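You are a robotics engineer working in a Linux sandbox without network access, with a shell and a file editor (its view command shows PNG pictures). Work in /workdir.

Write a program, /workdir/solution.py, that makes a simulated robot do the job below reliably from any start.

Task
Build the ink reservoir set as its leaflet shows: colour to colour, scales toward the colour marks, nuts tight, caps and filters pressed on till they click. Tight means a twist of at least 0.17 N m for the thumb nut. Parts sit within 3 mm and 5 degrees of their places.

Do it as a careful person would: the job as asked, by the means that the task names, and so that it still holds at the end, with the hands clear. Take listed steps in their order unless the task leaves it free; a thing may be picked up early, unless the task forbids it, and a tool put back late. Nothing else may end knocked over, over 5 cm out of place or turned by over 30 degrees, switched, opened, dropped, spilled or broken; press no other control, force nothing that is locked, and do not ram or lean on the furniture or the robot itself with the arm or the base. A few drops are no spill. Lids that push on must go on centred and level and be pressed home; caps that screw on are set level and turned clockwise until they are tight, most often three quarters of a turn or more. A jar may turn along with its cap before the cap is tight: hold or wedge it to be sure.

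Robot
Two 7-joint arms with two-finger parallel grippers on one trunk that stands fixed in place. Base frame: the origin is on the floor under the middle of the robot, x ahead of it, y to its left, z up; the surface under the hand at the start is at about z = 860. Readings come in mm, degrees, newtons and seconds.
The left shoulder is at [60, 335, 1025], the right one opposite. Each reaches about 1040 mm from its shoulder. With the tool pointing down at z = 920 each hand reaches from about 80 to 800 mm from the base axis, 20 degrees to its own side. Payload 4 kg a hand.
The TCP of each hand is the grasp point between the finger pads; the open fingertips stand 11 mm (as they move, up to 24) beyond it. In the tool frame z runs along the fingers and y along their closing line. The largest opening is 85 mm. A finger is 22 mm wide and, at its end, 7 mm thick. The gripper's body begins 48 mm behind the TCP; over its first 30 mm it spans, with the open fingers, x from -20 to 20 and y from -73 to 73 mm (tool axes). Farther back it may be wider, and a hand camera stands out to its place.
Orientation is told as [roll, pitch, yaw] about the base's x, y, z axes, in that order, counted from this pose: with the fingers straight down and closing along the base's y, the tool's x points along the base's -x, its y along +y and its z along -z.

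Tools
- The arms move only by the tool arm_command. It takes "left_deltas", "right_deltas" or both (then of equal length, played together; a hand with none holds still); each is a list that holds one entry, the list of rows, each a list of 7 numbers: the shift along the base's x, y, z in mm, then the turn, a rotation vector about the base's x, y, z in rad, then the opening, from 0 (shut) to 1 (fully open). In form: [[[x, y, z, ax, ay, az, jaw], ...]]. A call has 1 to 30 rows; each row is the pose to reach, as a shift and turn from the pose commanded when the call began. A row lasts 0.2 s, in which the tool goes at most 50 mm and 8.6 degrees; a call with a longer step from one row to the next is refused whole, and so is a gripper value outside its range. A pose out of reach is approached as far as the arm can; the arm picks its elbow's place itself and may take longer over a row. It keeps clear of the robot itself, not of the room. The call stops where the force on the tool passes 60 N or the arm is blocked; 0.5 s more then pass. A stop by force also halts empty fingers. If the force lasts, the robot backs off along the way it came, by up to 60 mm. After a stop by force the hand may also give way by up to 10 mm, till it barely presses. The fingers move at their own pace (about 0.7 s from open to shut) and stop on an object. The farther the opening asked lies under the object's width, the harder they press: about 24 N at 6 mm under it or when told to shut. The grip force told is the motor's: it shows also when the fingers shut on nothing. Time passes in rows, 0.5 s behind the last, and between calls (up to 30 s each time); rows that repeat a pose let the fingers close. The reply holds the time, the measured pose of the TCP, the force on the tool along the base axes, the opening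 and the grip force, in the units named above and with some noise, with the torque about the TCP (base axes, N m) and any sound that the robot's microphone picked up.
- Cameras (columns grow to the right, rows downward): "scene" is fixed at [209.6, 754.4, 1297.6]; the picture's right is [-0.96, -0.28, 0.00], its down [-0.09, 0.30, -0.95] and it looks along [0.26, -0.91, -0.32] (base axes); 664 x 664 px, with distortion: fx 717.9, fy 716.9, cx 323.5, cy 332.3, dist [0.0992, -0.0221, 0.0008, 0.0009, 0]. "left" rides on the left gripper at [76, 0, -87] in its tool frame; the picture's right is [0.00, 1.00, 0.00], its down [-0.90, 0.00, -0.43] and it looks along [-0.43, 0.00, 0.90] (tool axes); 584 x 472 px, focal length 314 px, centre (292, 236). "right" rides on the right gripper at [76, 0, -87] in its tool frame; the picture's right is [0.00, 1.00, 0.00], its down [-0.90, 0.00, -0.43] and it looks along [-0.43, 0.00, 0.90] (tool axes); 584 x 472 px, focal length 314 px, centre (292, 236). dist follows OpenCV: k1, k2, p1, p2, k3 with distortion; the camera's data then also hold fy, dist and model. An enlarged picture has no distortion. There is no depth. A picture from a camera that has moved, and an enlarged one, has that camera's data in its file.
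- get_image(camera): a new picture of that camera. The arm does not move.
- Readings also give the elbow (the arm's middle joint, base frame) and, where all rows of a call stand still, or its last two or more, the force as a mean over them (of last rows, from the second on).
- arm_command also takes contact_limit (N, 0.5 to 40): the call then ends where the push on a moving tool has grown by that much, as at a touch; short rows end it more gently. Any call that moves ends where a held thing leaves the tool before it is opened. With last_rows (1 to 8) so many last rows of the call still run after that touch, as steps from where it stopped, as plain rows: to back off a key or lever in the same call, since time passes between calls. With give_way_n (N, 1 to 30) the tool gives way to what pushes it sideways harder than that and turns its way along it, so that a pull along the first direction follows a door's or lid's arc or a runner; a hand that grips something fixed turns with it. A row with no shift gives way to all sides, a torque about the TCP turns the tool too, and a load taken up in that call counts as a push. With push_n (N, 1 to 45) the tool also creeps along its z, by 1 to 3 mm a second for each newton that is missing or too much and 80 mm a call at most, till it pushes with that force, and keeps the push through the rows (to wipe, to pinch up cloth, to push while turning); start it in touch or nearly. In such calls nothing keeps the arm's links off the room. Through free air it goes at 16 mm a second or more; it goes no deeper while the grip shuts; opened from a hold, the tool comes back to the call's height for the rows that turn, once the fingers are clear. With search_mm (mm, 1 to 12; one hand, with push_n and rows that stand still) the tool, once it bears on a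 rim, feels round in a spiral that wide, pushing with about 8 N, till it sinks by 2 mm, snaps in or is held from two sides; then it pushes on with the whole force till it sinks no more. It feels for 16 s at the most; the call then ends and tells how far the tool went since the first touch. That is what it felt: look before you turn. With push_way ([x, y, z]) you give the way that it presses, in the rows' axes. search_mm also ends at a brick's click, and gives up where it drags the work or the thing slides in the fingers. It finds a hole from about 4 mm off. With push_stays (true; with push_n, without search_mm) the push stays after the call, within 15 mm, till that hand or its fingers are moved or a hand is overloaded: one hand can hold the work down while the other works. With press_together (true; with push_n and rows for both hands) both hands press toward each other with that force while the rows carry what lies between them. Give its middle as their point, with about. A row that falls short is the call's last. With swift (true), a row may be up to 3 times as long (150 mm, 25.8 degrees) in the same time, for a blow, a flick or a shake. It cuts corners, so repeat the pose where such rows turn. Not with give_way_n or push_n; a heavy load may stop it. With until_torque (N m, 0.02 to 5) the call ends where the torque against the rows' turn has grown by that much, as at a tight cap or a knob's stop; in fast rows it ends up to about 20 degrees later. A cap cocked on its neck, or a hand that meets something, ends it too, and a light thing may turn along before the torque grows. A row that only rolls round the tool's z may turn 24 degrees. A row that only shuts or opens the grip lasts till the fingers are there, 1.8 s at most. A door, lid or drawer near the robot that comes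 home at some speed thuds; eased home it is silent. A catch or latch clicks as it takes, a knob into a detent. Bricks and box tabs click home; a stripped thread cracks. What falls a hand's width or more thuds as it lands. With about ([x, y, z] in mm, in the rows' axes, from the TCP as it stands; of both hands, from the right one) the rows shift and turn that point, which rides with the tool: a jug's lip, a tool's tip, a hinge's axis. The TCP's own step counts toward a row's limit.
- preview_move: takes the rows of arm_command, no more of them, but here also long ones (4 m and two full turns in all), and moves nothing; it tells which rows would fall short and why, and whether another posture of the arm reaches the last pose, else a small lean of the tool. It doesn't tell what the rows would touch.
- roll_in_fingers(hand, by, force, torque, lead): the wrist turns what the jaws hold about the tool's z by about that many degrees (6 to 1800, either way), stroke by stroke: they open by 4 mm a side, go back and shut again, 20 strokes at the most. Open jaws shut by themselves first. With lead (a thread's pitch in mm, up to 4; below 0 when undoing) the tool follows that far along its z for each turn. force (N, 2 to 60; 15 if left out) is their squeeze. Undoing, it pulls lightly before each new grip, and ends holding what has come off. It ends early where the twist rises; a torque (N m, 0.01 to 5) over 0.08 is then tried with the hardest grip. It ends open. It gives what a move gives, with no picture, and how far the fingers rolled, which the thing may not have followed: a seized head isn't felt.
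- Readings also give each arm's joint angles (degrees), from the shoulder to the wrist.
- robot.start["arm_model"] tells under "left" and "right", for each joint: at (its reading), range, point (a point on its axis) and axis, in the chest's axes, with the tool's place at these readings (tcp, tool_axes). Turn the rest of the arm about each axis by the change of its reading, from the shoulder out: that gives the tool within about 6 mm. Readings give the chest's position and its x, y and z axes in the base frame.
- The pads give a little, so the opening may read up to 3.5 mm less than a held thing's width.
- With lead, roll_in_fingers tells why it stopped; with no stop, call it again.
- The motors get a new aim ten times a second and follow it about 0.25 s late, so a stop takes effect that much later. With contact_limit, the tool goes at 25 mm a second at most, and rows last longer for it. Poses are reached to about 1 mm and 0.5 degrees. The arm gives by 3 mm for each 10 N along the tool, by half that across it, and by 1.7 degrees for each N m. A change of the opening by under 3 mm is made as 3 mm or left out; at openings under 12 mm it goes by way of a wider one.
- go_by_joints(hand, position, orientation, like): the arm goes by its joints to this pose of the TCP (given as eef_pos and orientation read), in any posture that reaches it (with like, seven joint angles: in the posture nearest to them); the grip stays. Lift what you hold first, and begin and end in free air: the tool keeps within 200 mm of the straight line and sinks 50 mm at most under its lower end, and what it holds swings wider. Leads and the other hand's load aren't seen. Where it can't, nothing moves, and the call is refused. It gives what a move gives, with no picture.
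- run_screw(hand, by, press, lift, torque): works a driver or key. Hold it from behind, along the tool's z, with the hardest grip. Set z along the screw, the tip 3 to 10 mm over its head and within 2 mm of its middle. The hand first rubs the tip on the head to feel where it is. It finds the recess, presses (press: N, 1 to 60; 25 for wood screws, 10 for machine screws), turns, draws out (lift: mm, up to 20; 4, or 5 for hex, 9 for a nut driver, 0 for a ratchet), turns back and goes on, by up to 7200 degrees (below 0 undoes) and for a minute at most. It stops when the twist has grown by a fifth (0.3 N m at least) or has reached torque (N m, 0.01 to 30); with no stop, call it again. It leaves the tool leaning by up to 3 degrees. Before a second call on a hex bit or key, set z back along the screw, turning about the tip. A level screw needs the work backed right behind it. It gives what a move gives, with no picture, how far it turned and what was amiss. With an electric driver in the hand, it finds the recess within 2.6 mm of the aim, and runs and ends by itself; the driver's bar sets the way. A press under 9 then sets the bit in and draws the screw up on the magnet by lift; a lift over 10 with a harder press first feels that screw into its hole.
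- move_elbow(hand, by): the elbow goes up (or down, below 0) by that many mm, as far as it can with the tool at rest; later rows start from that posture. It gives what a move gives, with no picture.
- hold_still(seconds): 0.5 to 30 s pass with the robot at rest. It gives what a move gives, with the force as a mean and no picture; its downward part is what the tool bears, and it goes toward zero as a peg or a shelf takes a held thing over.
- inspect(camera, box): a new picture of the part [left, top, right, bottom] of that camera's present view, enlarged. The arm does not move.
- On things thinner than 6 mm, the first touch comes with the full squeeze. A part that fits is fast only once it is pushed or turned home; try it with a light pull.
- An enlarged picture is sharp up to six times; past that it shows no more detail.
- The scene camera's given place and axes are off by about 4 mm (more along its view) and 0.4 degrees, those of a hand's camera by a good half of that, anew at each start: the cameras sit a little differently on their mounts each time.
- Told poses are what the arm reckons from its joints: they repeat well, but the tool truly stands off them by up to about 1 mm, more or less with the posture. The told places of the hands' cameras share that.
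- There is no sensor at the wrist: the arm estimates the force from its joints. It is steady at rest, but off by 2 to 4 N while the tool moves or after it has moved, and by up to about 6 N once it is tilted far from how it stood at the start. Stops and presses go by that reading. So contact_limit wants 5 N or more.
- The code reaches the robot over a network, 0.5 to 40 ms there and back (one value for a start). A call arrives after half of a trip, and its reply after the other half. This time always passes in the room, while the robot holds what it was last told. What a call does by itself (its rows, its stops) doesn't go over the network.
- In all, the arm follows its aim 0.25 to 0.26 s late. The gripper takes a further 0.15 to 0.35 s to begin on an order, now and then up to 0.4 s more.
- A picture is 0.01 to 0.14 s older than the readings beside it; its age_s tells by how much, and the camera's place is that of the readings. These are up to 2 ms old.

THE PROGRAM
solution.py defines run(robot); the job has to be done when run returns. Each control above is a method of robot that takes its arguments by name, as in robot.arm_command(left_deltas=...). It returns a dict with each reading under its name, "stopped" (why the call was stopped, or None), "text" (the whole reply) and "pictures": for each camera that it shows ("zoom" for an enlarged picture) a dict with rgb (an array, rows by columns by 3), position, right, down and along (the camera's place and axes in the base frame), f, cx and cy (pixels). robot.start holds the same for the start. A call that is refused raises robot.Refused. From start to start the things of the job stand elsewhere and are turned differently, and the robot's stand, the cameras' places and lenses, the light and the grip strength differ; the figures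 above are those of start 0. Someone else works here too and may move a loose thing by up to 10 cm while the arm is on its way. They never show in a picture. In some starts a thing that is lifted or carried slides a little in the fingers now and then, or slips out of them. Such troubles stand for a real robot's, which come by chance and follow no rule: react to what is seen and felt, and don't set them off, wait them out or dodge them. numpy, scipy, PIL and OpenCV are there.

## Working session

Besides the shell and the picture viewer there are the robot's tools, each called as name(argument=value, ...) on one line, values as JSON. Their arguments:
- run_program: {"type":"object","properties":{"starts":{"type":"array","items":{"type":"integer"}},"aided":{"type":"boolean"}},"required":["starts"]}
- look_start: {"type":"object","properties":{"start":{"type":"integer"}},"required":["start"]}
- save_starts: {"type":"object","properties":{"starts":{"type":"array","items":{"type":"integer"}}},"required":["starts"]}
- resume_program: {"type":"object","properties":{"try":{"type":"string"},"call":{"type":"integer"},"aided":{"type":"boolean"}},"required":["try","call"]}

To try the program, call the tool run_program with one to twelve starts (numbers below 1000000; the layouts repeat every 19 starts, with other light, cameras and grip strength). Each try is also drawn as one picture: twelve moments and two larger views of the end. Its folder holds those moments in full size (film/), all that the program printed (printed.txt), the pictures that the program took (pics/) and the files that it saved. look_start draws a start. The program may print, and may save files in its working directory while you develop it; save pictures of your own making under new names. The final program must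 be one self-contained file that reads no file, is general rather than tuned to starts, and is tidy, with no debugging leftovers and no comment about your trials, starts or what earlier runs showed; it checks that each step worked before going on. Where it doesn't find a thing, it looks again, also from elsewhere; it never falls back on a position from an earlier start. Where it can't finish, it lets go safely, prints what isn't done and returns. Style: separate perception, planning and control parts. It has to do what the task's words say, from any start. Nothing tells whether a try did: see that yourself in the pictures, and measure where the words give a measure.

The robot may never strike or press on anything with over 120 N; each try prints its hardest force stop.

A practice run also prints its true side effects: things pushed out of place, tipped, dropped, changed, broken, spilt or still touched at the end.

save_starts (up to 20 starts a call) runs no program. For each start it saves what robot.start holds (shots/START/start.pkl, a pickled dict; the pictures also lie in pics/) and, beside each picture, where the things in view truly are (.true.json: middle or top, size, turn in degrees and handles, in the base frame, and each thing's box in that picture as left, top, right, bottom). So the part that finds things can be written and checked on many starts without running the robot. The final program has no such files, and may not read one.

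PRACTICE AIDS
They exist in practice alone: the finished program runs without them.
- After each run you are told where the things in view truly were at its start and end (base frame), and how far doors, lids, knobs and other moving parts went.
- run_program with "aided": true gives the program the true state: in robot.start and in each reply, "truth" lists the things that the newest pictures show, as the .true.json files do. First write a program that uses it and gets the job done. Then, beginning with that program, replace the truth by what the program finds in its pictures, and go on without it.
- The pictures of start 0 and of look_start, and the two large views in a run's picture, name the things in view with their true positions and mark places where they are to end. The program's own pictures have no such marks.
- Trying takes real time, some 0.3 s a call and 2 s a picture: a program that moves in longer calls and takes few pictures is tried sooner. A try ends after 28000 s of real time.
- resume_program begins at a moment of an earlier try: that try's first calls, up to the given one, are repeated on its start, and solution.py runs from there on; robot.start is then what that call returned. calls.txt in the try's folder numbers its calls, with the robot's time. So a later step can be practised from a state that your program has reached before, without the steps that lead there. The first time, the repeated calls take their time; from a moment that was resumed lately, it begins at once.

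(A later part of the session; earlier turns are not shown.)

View /tmp/a.png

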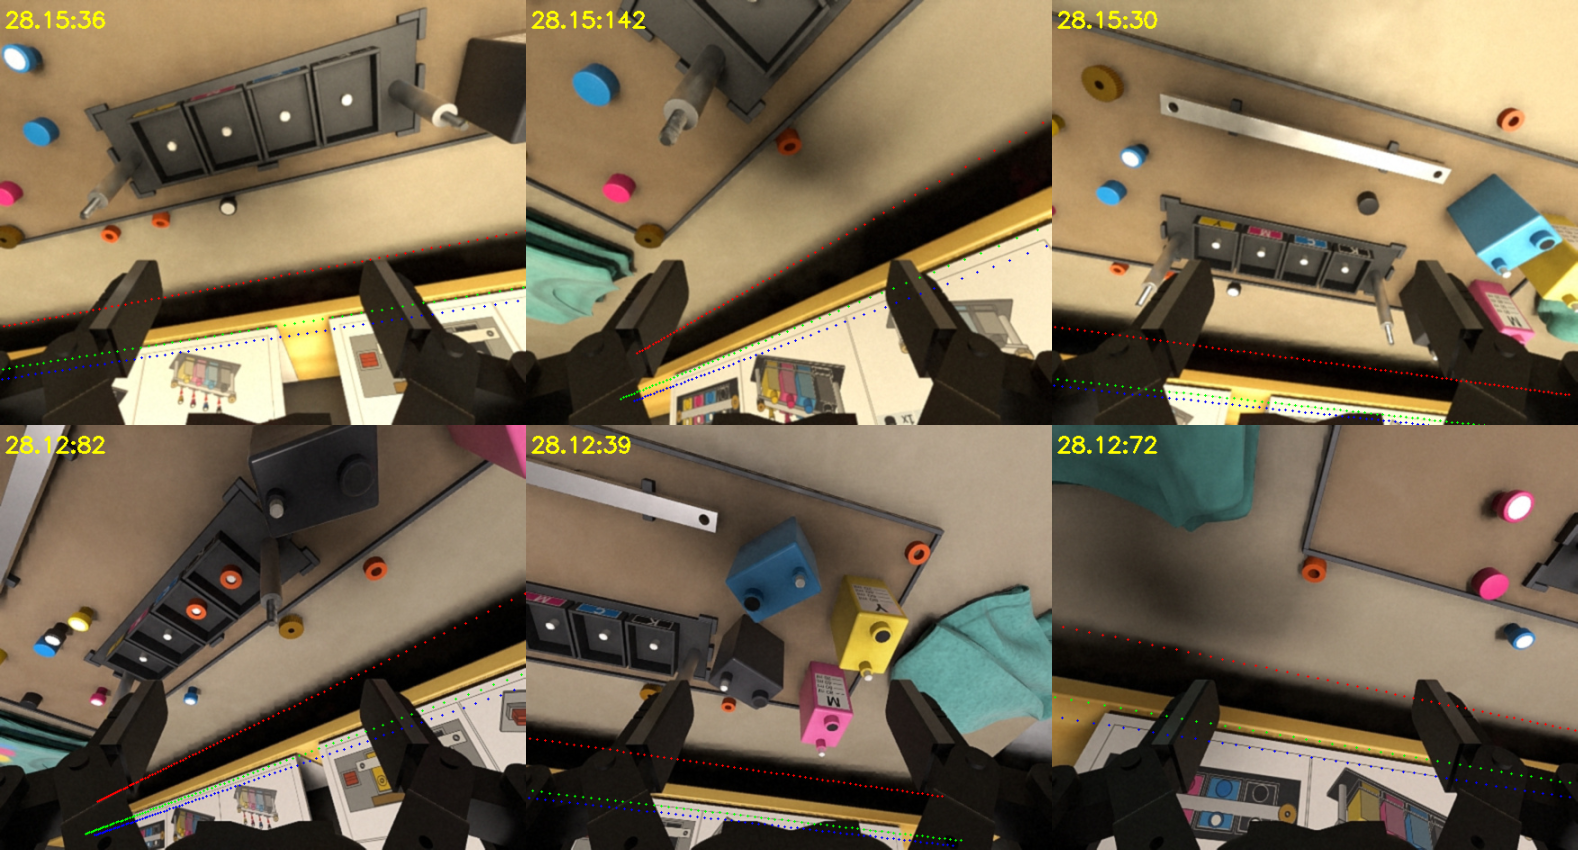

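```bash
cd /workdir; wc -l src/*.py; cat src/00_head.py src/10_geometry.py src/20_kit.py src/25_world.py
```

```text
    14 src/00_head.py
   220 src/10_geometry.py
   183 src/20_kit.py
    93 src/25_world.py
   163 src/30_vision.py
   363 src/35_finding.py
   378 src/40_planning.py
   161 src/50_control.py
   241 src/60_bench.py
   399 src/70_job.py
  2215 total
"""Builds the ink reservoir set: seals, reservoirs, strap bar, nuts, caps, filters."""

from collections import Counter, namedtuple
from dataclasses import dataclass
from functools import lru_cache
from itertools import islice, product

import cv2
import numpy as np
from numpy.lib.stride_tricks import sliding_window_view
from scipy.ndimage import binary_fill_holes
from scipy.optimize import least_squares, linear_sum_assignment
from scipy.spatial.transform import Rotation

# ======================================================================================
# Geometry (millimetres and degrees; a pose is a 4 x 4 matrix)
# ======================================================================================

UP = np.array([0.0, 0.0, 1.0])


def frame(place=(0, 0, 0), yaw=0.0, roll=0.0, pitch=0.0):
    pose = np.eye(4)
    if yaw or roll or pitch:
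        pose[:3, :3] = Rotation.from_euler("ZXY", [yaw, roll, pitch], degrees=True).as_matrix()
    pose[:3, 3] = place
    return pose


def nudge(step):
    """The pose of a shift (first three numbers) and a rotation vector in degrees."""
    pose = np.eye(4)
    pose[:3, :3] = Rotation.from_rotvec(step[3:], degrees=True).as_matrix()
    pose[:3, 3] = step[:3]
    return pose


def inverse(pose):
    return np.linalg.inv(pose)


def moved(pose, points):
    return np.asarray(points, float) @ pose[:3, :3].T + pose[:3, 3]


def shifted(pose, shift):
    return frame(shift) @ pose


def unit(vectors):
    return vectors / np.maximum(np.linalg.norm(vectors, axis=-1, keepdims=True), 1e-9)


def angle_between(a, b):
    return np.degrees(np.arccos(np.clip(np.dot(unit(a), unit(b)), -1, 1)))


def wrapped(degrees):
    return (degrees + 180) % 360 - 180


def heading(vector):
    return np.degrees(np.arctan2(vector[1], vector[0]))


def lean(pose):
    return angle_between(pose[:3, 2], UP)


def steps(length, spacing, ends=False):
    """Evenly spread values between -1 and 1, about `spacing` apart on a line of that length."""
    count = max(int(round(length / spacing)), 1)
    return np.linspace(-1, 1, count + 1) if ends else (np.arange(count) + 0.5) * 2 / count - 1


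def ramp(value, low, high):
    return np.clip((value - low) / (high - low), 0, 1)


Solid = namedtuple("Solid", "pose half round paint")


def box(x, y, z, paint=None):
    span = np.array([x, y, z], float)
    return Solid(frame(span.mean(1)), np.ptp(span, axis=1) / 2, False, paint)


def cylinder(diameter, z, paint=None, at=(0, 0)):
    half = np.array([diameter / 2, diameter / 2, (z[1] - z[0]) / 2])
    return Solid(frame([*at, (z[0] + z[1]) / 2]), half, True, paint)


def disc(diameter, z, paint=None, at=(0, 0)):
    """A hole or a patch on a face."""
    return cylinder(diameter, (z - 0.05, z + 0.05), paint, at)


class Shape:
    """A union of boxes and cylinders."""

    def __init__(self, poses, half, is_round, paints):
        self.poses, self.half, self.round, self.paints = poses, half, is_round, paints

    @classmethod
    def of(cls, solids):
        return cls(np.array([s.pose for s in solids]).reshape(-1, 4, 4),
                   np.array([s.half for s in solids]).reshape(-1, 3),
                   np.array([s.round for s in solids], bool), np.array([s.paint for s in solids], object))

    def __iter__(self):
        return map(Solid, self.poses, self.half, self.round, self.paints)

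    def __add__(self, other):
        return Shape(np.concatenate([self.poses, other.poses]), np.concatenate([self.half, other.half]),
                     np.concatenate([self.round, other.round]), np.concatenate([self.paints, other.paints]))

    def __getitem__(self, keep):
        return Shape(self.poses[keep], self.half[keep], self.round[keep], self.paints[keep])

    def at(self, pose):
        return Shape(pose @ self.poses, self.half, self.round, self.paints)

    def near(self, points, reach):
        """The solids that come within `reach` of any of the points."""
        return self[self._distances(np.reshape(points, (-1, 3))).min(1) < reach]

    def _local(self, points):
        return (points[None] - self.poses[:, None, :3, 3]) @ self.poses[:, :3, :3]

    def _distances(self, points):
        local = self._local(points)
        x, y, z = np.moveaxis(np.abs(local) - self.half[:, None], -1, 0)
        is_round = self.round[:, None]
        radial = np.hypot(local[..., 0], local[..., 1]) - self.half[:, :1]
        x, y = np.where(is_round, radial, x), np.where(is_round, -1e3, y)
        outside = np.sqrt(np.maximum(x, 0) ** 2 + np.maximum(y, 0) ** 2 + np.maximum(z, 0) ** 2)
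        return outside + np.minimum(np.maximum(np.maximum(x, y), z), 0)

    def distance(self, points):
        """Signed distance of each point from the shape."""
        return self._distances(points).min(0, initial=1e3)

    def hides(self, points, eye, grow=0.0):
        """For each point, whether the shape stands between it and the eye."""
        half = np.maximum(self.half + grow, 0.01)[:, None]
        start = self._local(points) / half
        way = self._local(eye[None]) / half - start
        way = np.where(np.abs(way) < 1e-9, 1e-9, way)
        enter = (-np.sign(way) - start) / way
        leave = (np.sign(way) - start) / way
        a = way[..., 0] ** 2 + way[..., 1] ** 2
        b = (start[..., 0] * way[..., 0] + start[..., 1] * way[..., 1]) / a
        square = b ** 2 - (start[..., 0] ** 2 + start[..., 1] ** 2 - 1) / a
        root = np.sign(square) * np.sqrt(np.abs(square))
        is_round = self.round[:, None]
        first = np.where(is_round, -b - root, np.maximum(enter[..., 0], enter[..., 1]))
        last = np.where(is_round, -b + root, np.minimum(leave[..., 0], leave[..., 1]))
        first, last = np.maximum(first, enter[..., 2]), np.minimum(last, leave[..., 2])
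        return ((first < last) & (last > 0) & (first < 1)).any(0)

    def outline(self, eye, spacing):
        """Points on the edges and silhouettes that face the eye, and their directions."""
        points, tangents = [], []
        for solid, seen_from in zip(self, self._local(eye[None])[:, 0]):
            edges = _cylinder_edges if solid.round else _box_edges
            for where, way in edges(solid.half, seen_from / solid.half, spacing):
                points.append(moved(solid.pose, where * solid.half))
                tangents.append((np.broadcast_to(way, where.shape) * solid.half) @ solid.pose[:3, :3].T)
        return np.concatenate(points), unit(np.concatenate(tangents))

    def skin(self, spacing, ends=False):
        """Points all over the faces, their outward normals and their paints."""
        points, normals, paints = [], [], []
        for solid in self:
            for where, out in (_cylinder_faces if solid.round else _box_faces)(solid.half, spacing, ends):
                points.append(moved(solid.pose, where * solid.half))
                normals.append(np.broadcast_to(out, where.shape) @ solid.pose[:3, :3].T)
                paints += [solid.paint] * len(where)
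        return np.concatenate(points), np.concatenate(normals), np.array(paints, object)

    def corners(self):
        """For each solid, points whose hull is the solid."""
        cube = np.array(list(product((-1, 1), repeat=3)))
        drum = np.concatenate([_circle(16, -1), _circle(16, 1)])
        return [moved(s.pose, (drum if s.round else cube) * s.half) for s in self]


NOTHING = Shape.of([])


def _circle(count, z):
    angles = np.arange(count) * 2 * np.pi / count
    return np.stack([np.cos(angles), np.sin(angles), np.full(count, float(z))], 1)


def _box_edges(half, eye, spacing):
    for along in range(3):
        a, b = (along + 1) % 3, (along + 2) % 3
        for side_a, side_b in product((-1, 1), repeat=2):
            if side_a * eye[a] > 1 or side_b * eye[b] > 1:
                run = steps(2 * half[along], spacing)
                where = np.empty((len(run), 3))
                where[:, along], where[:, a], where[:, b] = run, side_a, side_b
                yield where, np.eye(3)[along]


def _cylinder_edges(half, eye, spacing):
    thin = half[2] < 0.1
    for end in (np.sign(eye[2]),) if thin else (-1, 1):
        rim = _circle(max(int(2 * np.pi * half[0] / spacing), 12), end)
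        rim = rim[(end * eye[2] > 1) | (rim[:, :2] @ eye[:2] > 1)]
        yield rim, np.cross(UP, rim)
    if not thin and np.hypot(*eye[:2]) > 1:
        for side in (-1, 1):
            angle = np.arctan2(eye[1], eye[0]) + side * np.arccos(1 / np.hypot(*eye[:2]))
            run = steps(2 * half[2], spacing / max(np.hypot(*unit(eye * half)[:2]), 0.05))
            yield np.outer(run, UP) + [np.cos(angle), np.sin(angle), 0], UP


def _box_faces(half, spacing, ends):
    for axis, side in product(range(3), (-1, 1)):
        runs = [[side] if i == axis else steps(2 * half[i], spacing, ends) for i in range(3)]
        yield np.stack(np.meshgrid(*runs), -1).reshape(-1, 3), side * np.eye(3)[axis]


def _cylinder_faces(half, spacing, ends):
    for end in (-1, 1):
        for radius in (steps(half[0], spacing) + 1) / 2:
            count = max(int(2 * np.pi * radius * half[0] / spacing), 3)
            yield _circle(count, end) * [radius, radius, 1], end * UP
    if half[2] > 0.1:
        for z in steps(2 * half[2], spacing, ends):
            ring = _circle(max(int(2 * np.pi * half[0] / spacing), 6), z)
            yield ring, ring * [1, 1, 0]
# ======================================================================================
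# The set's parts and the robot's hand
# ======================================================================================

INKS = ("black", "blue", "pink", "yellow")

# The carrier's frame lies on the floor of its bays, in their middle, with the colour marks
# toward -x. A part's frame lies in the middle of its foot, with z up.
BAYS = (75.0, 25.0, -25.0, -75.0)
POSTS = ((4.0, 116.0), (4.0, -116.0))
SHOULDER, BAR_TOP, STUD_TIP = 72.0, 80.0, 92.0
THREAD, PITCH = 6.0, 1.0
NECK, VENT = (-16.5, 0.0), (20.0, 0.0)
CAP_SEAT, FILTER_SEAT = 72.0, 81.0
TRAY_FLOOR, TABLE_TOP = -5.0, -11.0
TRAY_X, TRAY_Y = (-183.0, 67.0), (-310.0, 310.0)
BAR_RESTS_X, BAR_RESTS_TOP = -143.0, 3.0
TABLE_HEIGHT = 860.0


@lru_cache(None)
def carrier_shape():
    solids = [box((-40, 40), (-129.6, 129.6), (TRAY_FLOOR, 0), "black")]
    for y in BAYS:
        solids.append(cylinder(8, (0, 8), None, (0, y)))
        for side in (-1, 1):
            solids.append(box(side * np.array([29.1, 31.3]), (y - 23.3, y + 23.3), (0, 15.7), "black"))
            solids.append(box((-29.1, 29.1), y + side * np.array([21.1, 23.3]), (0, 15.7), "black"))
    for post in POSTS:
        solids += [cylinder(13.8, (0, SHOULDER), None, post), cylinder(6, (SHOULDER, STUD_TIP - 0.6), None, post)]
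    return Shape.of(solids)


@lru_cache(None)
def marks_shape():
    return Shape.of([box((-32.5, -31), (y - 20, y + 20), (0, 15.7)) for y in BAYS])


@lru_cache(None)
def fixture_shape():
    """The tray's rim, the bar's rests and the carrier's stops, in the carrier's frame."""
    rim = (TABLE_TOP, TABLE_TOP + 10)
    solids = []
    for side, x, y in zip((-1, 1), TRAY_X, TRAY_Y):
        solids += [box((x, x - 4 * side), TRAY_Y, rim), box(TRAY_X, (y, y - 4 * side), rim),
                   box(BAR_RESTS_X + np.array([-15, 15]), side * np.array([66, 74]), (TRAY_FLOOR, BAR_RESTS_TOP)),
                   box((-45, 45), side * np.array([130.5, 135]), (TRAY_FLOOR, 2))]
        solids += [box((x, x * 1.11), side * np.array([116, 131]), (TRAY_FLOOR, 2)) for x in (-40.5, 40.5)]
    return Shape.of(solids)


@lru_cache(None)
def ground_shape():
    return Shape.of([box((-400, 400), (-900, 900), (TABLE_TOP - 100, TABLE_TOP)),
                     box(TRAY_X, TRAY_Y, (TABLE_TOP - 50, TRAY_FLOOR))])


@lru_cache(None)
def keep_out_shape():
    """Room left to the leaflets behind the tray and to whatever lies beside it."""
    beside = [box((-260, 200), side * np.array([350, 700]), (TABLE_TOP, TABLE_TOP + 50)) for side in (-1, 1)]
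    return Shape.of(beside + [box((143, 400), (-900, 900), (45, 100)), box((160, 400), (-900, 900), (45, 380))])


def build_seal(paint):
    return [cylinder(18, (0, 9.9), paint), disc(8.9, 9.9), disc(8.9, 0)]


def build_reservoir(paint):
    return [box((-27.6, 27.6), (-19.6, 19.6), (0.4, 71.4), paint), box((-27.9, -27.6), (-15.7, 15.7), (19.5, 68)),
            cylinder(16.3, (71.4, 79.6), paint, NECK), disc(13.2, 79.6, "black", NECK),
            cylinder(10, (71.4, 81), paint, VENT), cylinder(6.2, (81, 87.5), "pale", VENT)]


def build_bar(paint):
    holes = [disc(7.8, z, None, (0, y)) for _, y in POSTS for z in (0, 8)]
    return [box((-7.9, 7.9), (-125.5, 125.5), (0, 8), paint)] + holes


def build_nut(paint):
    return [cylinder(24.6, (0, 13.9), paint), disc(6.4, 13.9), disc(6.4, 0)]


def build_cap(paint):
    return [cylinder(20.9, (0, 13.8), paint), disc(16.5, 0)]


def build_filter(paint):
    return [cylinder(17.8, (11.2, 19.3), paint), cylinder(12.4, (0, 11.2), paint),
            disc(13.2, 19.9, "pale"), disc(6, 0)]


@dataclass(frozen=True)
class Kind:
    """A kind of part: its build, how the fingers take it and how it goes home."""
    name: str
    build: object
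    size: tuple
    band: tuple             # the stretch of its axis that the pads may hold
    covers: tuple           # how much of that stretch they may cover, best first
    entry: float            # how far above its seat it first meets its counterpart
    push: float             # newtons that take it home
    round: bool = True
    reversible: bool = False
    clicks: bool = False
    squeeze: float = 0.0    # the opening asked of the fingers that hold it
    crisp: float = 1.0      # the share of its edges that show well


SEAL = Kind("port seal", build_seal, (18, 18, 10), (0, 10), (7.8, 6.8, 5.8, 4.8), 16, 12, reversible=True, squeeze=15.0)
RESERVOIR = Kind("reservoir", build_reservoir, (56, 40, 72), (0, 72), (36, 28, 20), 16, 10, False, crisp=0.78)
BAR = Kind("strap bar", build_bar, (16, 252, 8), (0, 8), (6.5, 5, 3.5), 20, 10, False, reversible=True)
NUT = Kind("thumb nut", build_nut, (24, 24, 14), (0, 14), (11, 9, 7.5, 6), 6, 6, reversible=True, crisp=0.85)
CAP = Kind("filler cap", build_cap, (21, 21, 14), (0, 14), (10.5, 9, 7.5, 6), 8, 17, clicks=True)
FILTER = Kind("vent filter", build_filter, (18, 18, 20), (11, 20), (12, 9, 7, 5.5), 7, 17, clicks=True)

STAGES = ((SEAL, INKS), (RESERVOIR, INKS), (BAR, (0,)), (NUT, (0, 1)), (CAP, INKS), (FILTER, INKS))


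@lru_cache(None)
def part_shape(kind, paint):
    return Shape.of(kind.build(paint))


@dataclass(eq=False)
class Part:
    kind: Kind
    paint: str
    pose: object = None     # None while it is held or not found
    grip: object = None     # how it is held
    slot: object = None     # where it has been fitted
    fast: bool = False      # pressed or screwed home
    views: tuple = ()       # the latest pictures of it where it lies now

    @property
    def shape(self):
        return part_shape(self.kind, self.paint)

    @property
    def middle(self):
        return moved(self.pose, UP * self.kind.size[2] / 2)

    @property
    def fitted(self):
        return self.slot is not None

    def forget(self):
        self.pose, self.grip, self.slot, self.fast, self.views = None, None, None, False, ()

    def __str__(self):
        return f"{self.paint} {self.kind.name}" if self.paint in INKS else self.kind.name


FIRM_PUSH = 30.0
TIGHT_TWIST = 0.22
STROKE_OPENING = 38
FULL_OPENING = 85.0
CAMERA_MOUNT = np.array([[0, -0.9026, -0.4305, 76], [1, 0, 0, 0], [0, -0.4305, 0.9026, -87], [0, 0, 0, 1]])
CAMERA_FOCAL, CAMERA_SIZE = 314.0, np.array([584, 472])


def fingertip(opening):
    """How far the fingertips stand beyond the tool's centre point."""
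    return float(np.interp(opening, [21, 30, 42, 56, 70, 85], [24.3, 23.7, 22.3, 20.2, 16.4, 11]))


@lru_cache(None)
def finger_shape(opening):
    """The fingers in the tool's frame, for a whole number of millimetres of opening."""
    tip, solids = fingertip(opening), []
    for side in (-1, 1):
        for half_width, outward, z in ((11, (0, 7), (tip - 38, tip)), (7.5, (7, 13.5), (tip - 38, tip - 5)),
                                       (14, (3, 22), (tip - 50, tip - 34)), (20, (0, 33), (-64, tip - 44))):
            solids.append(box((-half_width, half_width), side * (opening / 2 + np.array(outward)), z))
    return Shape.of(solids)


@lru_cache(None)
def wrist_shape():
    return Shape.of([box((-20, 20), (-73, 73), (-100, -52)), cylinder(78, (-150, -84)), cylinder(94, (-360, -140)),
                     box((66, 102), (-14, 14), (-118, -82)), box((30, 80), (-8, 8), (-135, -100)),
                     box((-54, -30), (-20, 20), (-123, -82)), box((30, 84), (-48, 48), (-172, -133))])

# ======================================================================================
# What is known of the bench
# ======================================================================================

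Scenery = namedtuple("Scenery", "things ground blanket low_blanket")


class World:
    def __init__(self, carrier):
        self.tray = self.carrier = carrier
        self.bays = {}
        self.parts = ([Part(SEAL, "orange") for _ in BAYS] + [Part(BAR, "pale")] + [Part(NUT, "brass") for _ in POSTS]
                      + [Part(kind, ink) for kind in (RESERVOIR, CAP, FILTER) for ink in INKS])

    def of_kind(self, kind):
        return [part for part in self.parts if part.kind is kind]

    def reservoir(self, ink):
        return next(part for part in self.of_kind(RESERVOIR) if part.paint == ink)

    def missing(self):
        return [part for part in self.parts if part.pose is None and not part.grip]

    def loose(self):
        return [part for part in self.parts if part.pose is not None and not part.fitted]

    def move_carrier(self, pose):
        for part in self.parts:
            if part.fitted:
                part.pose = pose @ inverse(self.carrier) @ part.pose
        self.carrier = pose

    def things(self, without=()):
        shapes = [part.shape.at(part.pose) for part in self.parts if part.pose is not None and part not in without]
        shape = sum(shapes, fixture_shape().at(self.tray) + (NOTHING if "carrier" in without else
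                                                             carrier_shape().at(self.carrier)))
        return shape[shape.half[:, 2] > 0.1]

    def scenery(self, without=()):
        """What the hands must keep clear of; the blankets cover things that may stand unseen."""
        high, low = (Shape.of([box((-300, 200), (-420, 420), (TABLE_TOP, top))]).at(self.tray) for top in (95, 6))
        return Scenery(self.things(without) + keep_out_shape().at(self.tray), ground_shape().at(self.tray), high, low)

    def finished(self):
        """The bench as it will be when the set is built."""
        world = World(self.carrier)
        world.tray, world.bays = self.tray, self.bays
        for kind, slots in STAGES:
            for part, slot in zip(world.of_kind(kind), slots):
                part.pose = world.seat(kind, slot)
        return world

    def solids(self, without=()):
        return self.things(without) + ground_shape().at(self.tray)

    def has_surface(self, point, without=()):
        """Whether there is something to lie on close to this point, at its height."""
        solids, spots = self.solids(without), point + _circle(6, 0) * 8
        return ((solids.distance(spots - 1.5 * UP) < 0) & (solids.distance(spots + 3 * UP) > 0)).any()

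    def levels(self):
        """The heights at which a loose part can lie."""
        tops = [TRAY_FLOOR, TABLE_TOP, 0.0, BAR_RESTS_TOP]
        if any(part.fitted for part in self.of_kind(RESERVOIR)):
            tops += [SHOULDER, BAR_TOP]
        return self.carrier[2, 3] + np.array(tops)

    def bears(self, part, pose):
        """Whether the part could rest so: borne all round its middle, and not sunk in anything."""
        shape = part.shape.at(pose)
        points, normals, _ = shape[shape.half[:, 2] > 0.1].skin(4)
        gaps = self.solids(without=[part]).distance(points - 2 * normals) - 2
        borne = points[(normals[:, 2] < -0.5) & (gaps < 2)] - shape.poses[0, :3, 3]
        return gaps.min() > -3.3 and len(borne) > 0 and (borne @ _circle(8, 0).T).max(0).min() > -1

    def seat(self, kind, slot):
        """Where such a part belongs: in the bay, on the post or on the reservoir that `slot` names."""
        if kind in (CAP, FILTER):
            place = (*NECK, CAP_SEAT) if kind is CAP else (*VENT, FILTER_SEAT)
            return self.reservoir(slot).pose @ frame(place)
        if kind is BAR:
            return self.carrier @ frame((POSTS[0][0], 0, SHOULDER))
        if kind is NUT:
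            return self.carrier @ frame((*POSTS[slot], BAR_TOP + THREAD))
        return self.carrier @ frame((0, self.bays[slot], 0))

    def spare_spots(self):
        """Places on the table in front of the tray where a part can be put down, roomiest first."""
        spots = [self.tray @ frame((x, y, TABLE_TOP)) for x in (-250, -300) for y in (0, 90, -90, 180, -180)]
        room = self.things().distance(np.array([spot[:3, 3] for spot in spots]))
        order = np.argsort([-min(r, 65) + abs(spot[1, 3]) / 40 for r, spot in zip(room, spots)])
        return [spots[i] for i in order[:2]]
```

```bash
cd /workdir; cat src/40_planning.py
```

```text
# ======================================================================================
# Planning: reach, clearance, routes and grips
# ======================================================================================

SIDES = {"left": 1, "right": -1}
DOWN = np.diag([-1.0, 1, -1, 1])
UPPER_ARM, FOREARM, WRIST_TO_TOOL = 421.0, 314.0, 310.0
FAR = 60.0


def tool_pose(place, yaw, tilt=0.0, roll=0.0):
    """Fingers down, turned by `yaw`; a positive tilt leans them toward the camera's side."""
    return frame(place, yaw, roll, tilt) @ DOWN


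Posture = namedtuple("Posture", "spare yaw")


def posture(side, pose):
    """How much reach the arm has to spare at this pose, and the tool's yaw as the wrist winds it."""
    sign, along = SIDES[side], pose[:3, 2]
    wrist = pose[:3, 3] - WRIST_TO_TOOL * along
    stretch = wrist - [60, 335 * sign, 1025]
    length = np.linalg.norm(stretch)
    way = stretch / length
    ahead = min((length ** 2 + UPPER_ARM ** 2 - FOREARM ** 2) / (2 * length), UPPER_ARM)
    elbow = ahead * way + np.sqrt(UPPER_ARM ** 2 - ahead ** 2) * unit(UP - way * way[2])
    forearm = stretch - elbow
    bend = angle_between(forearm, along)
    hinge = np.cross(forearm, along)
    wound = np.degrees(np.arctan2(-hinge @ pose[:3, 0], hinge @ pose[:3, 1])) % 360
    spare = min(727 - length, length - 280, wrist[0] - 200, elbow[:2] @ unit(stretch[:2]) - 25,
                2 * min(bend - 14, 112 - bend, wound - 12, 348 - wound))
    expected = heading(stretch) + wound - (0 if sign > 0 else 360)
    return Posture(spare, expected + wrapped(heading(pose[:3, 1]) - 90 - expected))


def coordinates(side, pose):
    """A pose as place, yaw, tilt and roll, in which straight lines are routes that the wrist can follow."""
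    _, roll, tilt = Rotation.from_matrix((pose @ DOWN)[:3, :3]).as_euler("ZXY", degrees=True)
    return np.array([*pose[:3, 3], posture(side, pose).yaw, tilt, roll])


def pose_at(point):
    return tool_pose(point[:3], *point[3:])


Cloud = namedtuple("Cloud", "points centre radius padding")


def cloud(shape, spacing, padding=0.0):
    points = np.unique(shape.skin(spacing, ends=True)[0].round(2), axis=0)
    centre = (points.min(0) + points.max(0)) / 2
    return Cloud(points, centre, np.linalg.norm(points - centre, axis=1).max(), padding)


@lru_cache(None)
def hand_clouds(opening):
    fingers = finger_shape(opening)
    return (cloud(fingers[[0, 1]], 3.5), cloud(fingers[[4, 5]], 3.5), cloud(fingers[[2, 3, 6, 7]], 8, 2),
            cloud(wrist_shape()[[0, 1, 3, 4, 5, 6]], 12, 5), cloud(wrist_shape()[[2]], 25, 12))


def clearance(clouds, pose, obstacles, enough=FAR):
    least = enough
    for points, centre, radius, padding in clouds:
        close = obstacles.near(moved(pose, centre), radius + padding + least)
        if len(close.half):
            least = min(least, close.distance(moved(pose, points)).min() - padding)
    return least


class Router:
    """Finds ways for one hand, with what it holds, from a start. Both ends are left and reached vertically."""

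    def __init__(self, side, start, clouds, scenery):
        self.side, self.clouds, self.scenery = side, clouds, scenery
        self.start = coordinates(side, start)
        self.least_spare = min(posture(side, start).spare, 0) - 4

    def _free(self, start, end, obstacles, margin):
        way = end - start
        turn = np.abs(way[3:]).sum()
        for share in np.linspace(0.05, 1, int(np.linalg.norm(way[:3]) / 40 + turn / 10) + 2):
            if posture(self.side, pose_at(start + way * share)).spare < self.least_spare:
                return False
        sweep = np.linalg.norm(way[:3]) + 130 * np.radians(turn) + 1e-6
        share = 0.0
        while True:
            room = clearance(self.clouds, pose_at(start + way * min(share, 1)), obstacles)
            if room < margin or share >= 1:
                return room >= margin
            share += max(room - margin, 4) / sweep

    def _exits(self, point, obstacles, margin):
        """Points straight above this one from which the hand may travel."""
        found = []
        for lift in range(0, 200, 8):
            above = point + np.r_[0, 0, lift, 0, 0, 0]
            pose = pose_at(above)
            if lift and posture(self.side, pose).spare < self.least_spare:
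                break
            if clearance(self.clouds, pose, obstacles) >= margin + 1 and (not found or above[2] - found[-1][2] > 30):
                found.append(above)
        return found[:4]

    def _detours(self, start, end):
        yield []
        inward = np.r_[unit(np.array([60, 335 * SIDES[self.side]]) - (start + end)[:2] / 2), 0, 0, 0, 0]
        forward = np.r_[-1.0, 0, 0, 0, 0, 0]
        for way, distance, lift in product((inward, forward), (70, 140, 220), (0, 60, 120)):
            offset = way * distance + np.r_[0, 0, lift, 0, 0, 0]
            yield [(start + end) / 2 + offset]
            yield [start + offset, end + offset]

    def route(self, goal, stay_high=False):
        """The waypoints to the goal, or None."""
        start, goal = self.start, coordinates(self.side, goal)
        levels = [(self.scenery.blanket, 12)] if stay_high else []
        for blanket, margin in levels + [(self.scenery.low_blanket, 14), (self.scenery.low_blanket, 6)]:
            obstacles = self.scenery.things + self.scenery.ground + blanket
            ends = product(self._exits(start, obstacles, margin), self._exits(goal, obstacles, margin))
            paths = [[first, *detour, last] for first, last in ends for detour in self._detours(first, last)]
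            paths.sort(key=lambda path: 30 * len(path) + np.linalg.norm(
                np.diff([start, *path, goal], axis=0)[:, :3], axis=1).sum())
            known = {}
            for path in paths:
                for a, b in zip(path, path[1:]):
                    key = a.tobytes() + b.tobytes()
                    if key not in known:
                        known[key] = self._free(a, b, obstacles, margin)
                    if not known[key]:
                        break
                else:
                    legs = zip([start, *path], [*path, goal])
                    return [end for begin, end in legs if np.abs(end - begin).max() > 0.5] or [goal]
        return None


def viewpoints(side, point, scenery, yaws=None, distance=260.0, avoid=()):
    """Tool poses from which the hand's camera sees the point, best first; `avoid` lists eyes used before."""
    obstacles = scenery.things + scenery.blanket
    yaws = SIDES[side] * np.arange(-15, 300, 30) if yaws is None else yaws
    options = []
    for yaw, tilt, (right, down), farther in product(
            yaws, (-20, -10, 0, 12, 25, 38), ((0, -0.25), (-0.4, -0.25), (0.4, -0.25), (0, -0.5), (0, 0.05)), (0, 50)):
        pose = tool_pose((0, 0, 0), yaw, tilt)
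        camera = pose @ CAMERA_MOUNT
        ray = camera[:3, :3] @ unit(np.array([right, down, 1]))
        eye = point - ray * (distance + farther)
        pose = shifted(pose, eye - camera[:3, 3])
        if posture(side, pose).spare > 15:
            repeated = sum(max(45 - angle_between(eye - point, used - point), 0) for used in avoid)
            cost = abs(angle_between(-ray, UP) - 20) + 25 * np.hypot(right, down + 0.25) + farther / 6 + repeated
            options.append((cost + 0.1 * abs(tilt), pose, eye))
    for _, pose, eye in sorted(options, key=lambda option: option[0]):
        if (clearance(hand_clouds(85), pose, obstacles, 15) >= 14
                and not scenery.things.hides((point + 22 * unit(eye - point))[None], eye)[0]):
            yield pose


Grip = namedtuple("Grip", "side held width")
Transfer = namedtuple("Transfer", "cost grip pick place")


def openings(width):
    """How wide the fingers come to a part of this width, and how wide they leave it."""
    return int(width + (11 if width > 30 else 9)), int(width + 8)


def hover_height(kind):
    return kind.entry + 9


def stance_cost(side, pose, widths, rise, scenery, slack=0.0):
    """What it costs to stand at this pose with these openings and to rise from it; None if it can't be."""
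    spare = min(posture(side, shifted(pose, UP * lift)).spare for lift in (0, rise))
    if spare < 3 - 3 * slack:
        return None
    narrow, wide = hand_clouds(int(min(widths))), hand_clouds(int(max(widths)))
    if clearance(narrow, pose, scenery.ground, 3) < 1.7 - slack:
        return None
    room = 7.0
    for clouds, lift in [(wide, 0), (narrow, 0)] + [(wide, lift) for lift in np.arange(8, rise + 8, 8)]:
        room = clearance(clouds, shifted(pose, UP * lift), scenery.things, room)
        if room < 1.2 - slack:
            return None
    return 12 * (1 / room - 1 / 7) + 0.08 * max(25 - spare, 0)


def view_cost(pose, target, things):
    """A charge on poses from which the camera sees little of the surroundings of `target`."""
    eye = moved(pose, CAMERA_MOUNT[:3, 3])
    points = target + _circle(8, 0) * 8
    return 3 * things.hides(points + 3 * unit(eye - points), eye).mean()


def grip_styles(part):
    """The ways to take the part as (cost, tilt against its axis, shift along the pad, cover), best first."""
    kind, leaning = part.kind, lean(part.pose)
    if leaning < 40:
        tilts = {0: 0.2, 10: 0, 18: 1, -10: 1.2, 26: 2.5, -18: 2.8, 35: 5}
    else:
        costs = {135: 0, 125: 1, 145: 1, 180: 6} if leaning > 135 else {45: 0, 35: 1, 55: 1, 90: 6}
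        tilts = {sign * tilt: cost for tilt, cost in costs.items() for sign in (-1, 1)}
    shifts = (0, -3, 3, -6, 6) if kind.round else (0,)
    return sorted((cost + 0.1 * shift ** 2 + 12 * (1 - cover / kind.covers[0]) ** 1.5, tilt, shift, cover)
                  for (tilt, cost), shift, cover in product(tilts.items(), shifts, kind.covers))


def grip_spins(part):
    """The turns about the part's axis at which the fingers may close on it, with its width there."""
    kind = part.kind
    if not kind.round:
        return [(spin, width) for spin, width in zip((0, 90, 180, 270), kind.size[1::-1] * 2) if width < 70]
    if 40 <= lean(part.pose) <= 135:
        level = heading(part.pose[2, :3])
        return [(level, kind.size[0]), (level + 180, kind.size[0])]
    return [(spin - heading(part.pose[:3, 0]), kind.size[0]) for spin in range(0, 360, 15)]


def grip_frame(kind, spin, tilt, shift, cover, width):
    """The tool's pose in the part's frame."""
    crossing = kind.band[1] - cover if abs(tilt) < 90 else kind.band[0] + cover
    beyond = 0.28 * min(kind.size[:2]) if abs(tilt) == 90 else 0
    return tool_pose(UP * crossing, spin, tilt) @ frame((-shift, 0, beyond - fingertip(width)))


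def best_place(part, grip, places, scenery, slack=0.0):
    """The cheapest (cost, tool pose) among the places for a part held so, or None."""
    rise, options = hover_height(part.kind), []
    for extra, pose in places(grip):
        cost = stance_cost(grip.side, pose, (grip.width, openings(grip.width)[1]), rise, scenery, slack)
        if cost is not None:
            target = moved(pose @ grip.held, UP * part.kind.entry)
            options.append((cost + extra + view_cost(shifted(pose, UP * rise), target, scenery.things), pose))
    return min(options, key=lambda option: option[0], default=None)


def pick_rise(part, pick, width):
    """How far above its grip the hand stands when the fingertips are well over the part."""
    lowest = min(moved(pick, [x, 0, fingertip(width)])[2] for x in (-11, 11))
    top = np.concatenate(part.shape.at(part.pose).corners())[:, 2].max()
    return top + 10 - lowest


def pick_cost(part, side, pick, width, scenery, slack=0.0):
    if angle_between(pick[:3, 2], -UP) > 60 or abs(pick[2, 1]) > 0.4:
        return None
    rise = pick_rise(part, pick, width)
    cost = stance_cost(side, pick, (width, openings(width)[0]), rise, scenery, slack)
    if cost is None:
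        return None
    top = moved(part.pose, UP * part.kind.size[2])
    return cost + view_cost(shifted(pick, UP * rise), top, scenery.things)


def is_handy(part, scenery):
    """Whether there is an easy grip on the part."""
    styles = [style for style in grip_styles(part) if style[0] < 5]
    for (style_cost, *style), side, (spin, width) in product(styles, SIDES, grip_spins(part)):
        cost = pick_cost(part, side, part.pose @ grip_frame(part.kind, spin, *style, width), width, scenery)
        if cost is not None and style_cost + cost < 9:
            return True
    return False


def transfers(part, places, scenery, preferred_side):
    """Ways to take the part and set it at one of the places, cheapest first.

    `places(grip)` gives (extra cost, tool pose) for a part held so.
    """
    kind, waiting = part.kind, []
    for style_cost, tilt, shift, cover in grip_styles(part):
        waiting.sort(key=lambda transfer: transfer.cost)
        while waiting and waiting[0].cost <= style_cost + 1.5:
            yield waiting.pop(0)
        for side in SIDES:
            found, place = [], False
            for spin, width in grip_spins(part):
                taken = grip_frame(kind, spin, tilt, shift, cover, width)
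                grip = Grip(side, inverse(frame(yaw=-spin * kind.round) @ taken), width)
                cost = pick_cost(part, side, part.pose @ taken, width, scenery)
                if cost is None:
                    continue
                if place is False or not kind.round:
                    place = best_place(part, grip, places, scenery)
                if place:
                    winding = abs(posture(side, part.pose @ taken).yaw - posture(side, place[1]).yaw)
                    cost += style_cost + place[0] + winding / 300 + 0.5 * (side != preferred_side)
                    found.append(Transfer(cost, grip, part.pose @ taken, place[1]))
                elif kind.round:
                    break
            waiting += sorted(found, key=lambda transfer: transfer.cost)[:3]
    yield from sorted(waiting, key=lambda transfer: transfer.cost)


def displacement(kind, before, after):
    """The motion from one pose of a part to another, leaving out any turn of it that makes no difference."""
    if kind.round or kind.reversible:
        turns = np.arange(0, 360, 1 if kind.round else 180)
        local = before[:3, :3].T @ after[:3, :3]
        best = -np.degrees(np.arctan2(local[1, 0] - local[0, 1], local[0, 0] + local[1, 1]))
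        after = after @ frame(yaw=turns[np.argmin(np.abs(wrapped(turns - best)))])
    return after @ inverse(before)


def difference(kind, before, after):
    """How far any point of a part lies from where it lay."""
    corners = moved(before, np.array(list(product((-0.5, 0.5), (-0.5, 0.5), (0, 1)))) * kind.size)
    return np.linalg.norm(moved(displacement(kind, before, after), corners) - corners, axis=1).max()


def seat_places(kind, seat):
    """The tool poses that put a held part on its seat."""
    spins = range(0, 360, 15) if kind.round else (0, 180) if kind.reversible else (0,)
    return lambda grip: [(0.0, seat @ frame(yaw=spin) @ inverse(grip.held)) for spin in spins]


def can_be_righted(pose):
    """Whether some arm could take a part that lies so at the slant needed to turn it up."""
    way = heading(pose[:3, 2]) if lean(pose) < 135 else 90
    grips = [tool_pose(pose[:3, 3] + 40 * UP, way + back, tilt) for back, tilt in ((0, -45), (180, 45))]
    return any(posture(side, grip).spare > 15 for side in SIDES for grip in grips)


def resting_places(part, spots, scenery):
    """The tool poses that set a held part down at one of the spots, as near to upright as the grip allows."""
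    def places(grip):
        closing = grip.held[1, :3]
        for quarters in (0, 1, -1, 2):
            turned = nudge(np.r_[0, 0, 0, 90 * quarters * np.round(closing)])
            if angle_between((turned @ inverse(grip.held))[:3, 2], -UP) < 62:
                break
        corners = np.concatenate(part.shape.at(turned).corners())
        foot = np.r_[corners[:, :2].mean(0), corners[:, 2].min()]
        for (rank, spot), spin in product(enumerate(spots), range(0, 360, 30)):
            resting = spot @ frame(yaw=spin) @ frame(-foot) @ turned
            pose = resting @ inverse(grip.held)
            gap = max(1.8 - clearance(hand_clouds(int(grip.width)), pose, scenery.ground, 2), 0)
            roomy = scenery.things.distance(moved(resting, part.shape.skin(10, ends=True)[0])).min() > 12
            if gap < 12 and roomy and (not quarters or can_be_righted(resting)):
                unturned = abs(wrapped(spin)) / 45 if part.kind is BAR else 0
                yield 0.5 * rank + gap + unturned, shifted(pose, UP * gap)
    return places


def pressing_grips(kind):
    """Grips of no width, which put the shut fingertips on the middle of a part's top."""
    for side, tilt in product(SIDES, (0, 10, -10, 20, -20)):
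        on_top = tool_pose(UP * kind.size[2], 0, tilt) @ frame((-11 * np.sign(tilt), 0, -fingertip(0)))
        yield abs(tilt) / 3, Grip(side, inverse(on_top), 0)


class Stroke(namedtuple("Stroke", "side held spin arc")):
    """A way to turn a nut: the grip, the turn that it starts at and the arc that it covers."""

    def start(self, nut):
        return frame(nut.pose[:3, 3], self.spin) @ inverse(self.held)


def screw_strokes(home, scenery, preferred_side):
    """The strokes for a nut that ends at this pose, best first."""
    width, options = NUT.size[0], []
    for side, (tilt, cost) in product(SIDES, {0: 0, 10: 2, -10: 2.5, 18: 4, -18: 4.5, 25: 7}.items()):
        held = inverse(grip_frame(NUT, 0, tilt, 0, 11 - 11 * np.tan(np.radians(abs(tilt))), width))
        run = []
        for spin in range(-345, 360, 15):
            pose = frame(home[:3, 3], spin) @ inverse(held)
            arm = posture(side, pose)
            fits = (abs(arm.yaw - spin) < 90 and arm.spare > 10
                    and stance_cost(side, pose, (width, STROKE_OPENING), THREAD + 16, scenery) is not None)
            run = (run + [(spin, arm.spare)])[-12:] if fits else []
            if len(run) > 3:
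                arc = run[-1][0] - run[0][0]
                cramped = 0.05 * max(40 - min(spare for _, spare in run), 0)
                options.append((cost + 300 / arc + cramped + 0.3 * (side != preferred_side), Stroke(side, held, spin, arc)))
    return [stroke for _, stroke in sorted(options, key=lambda option: option[0])]
```

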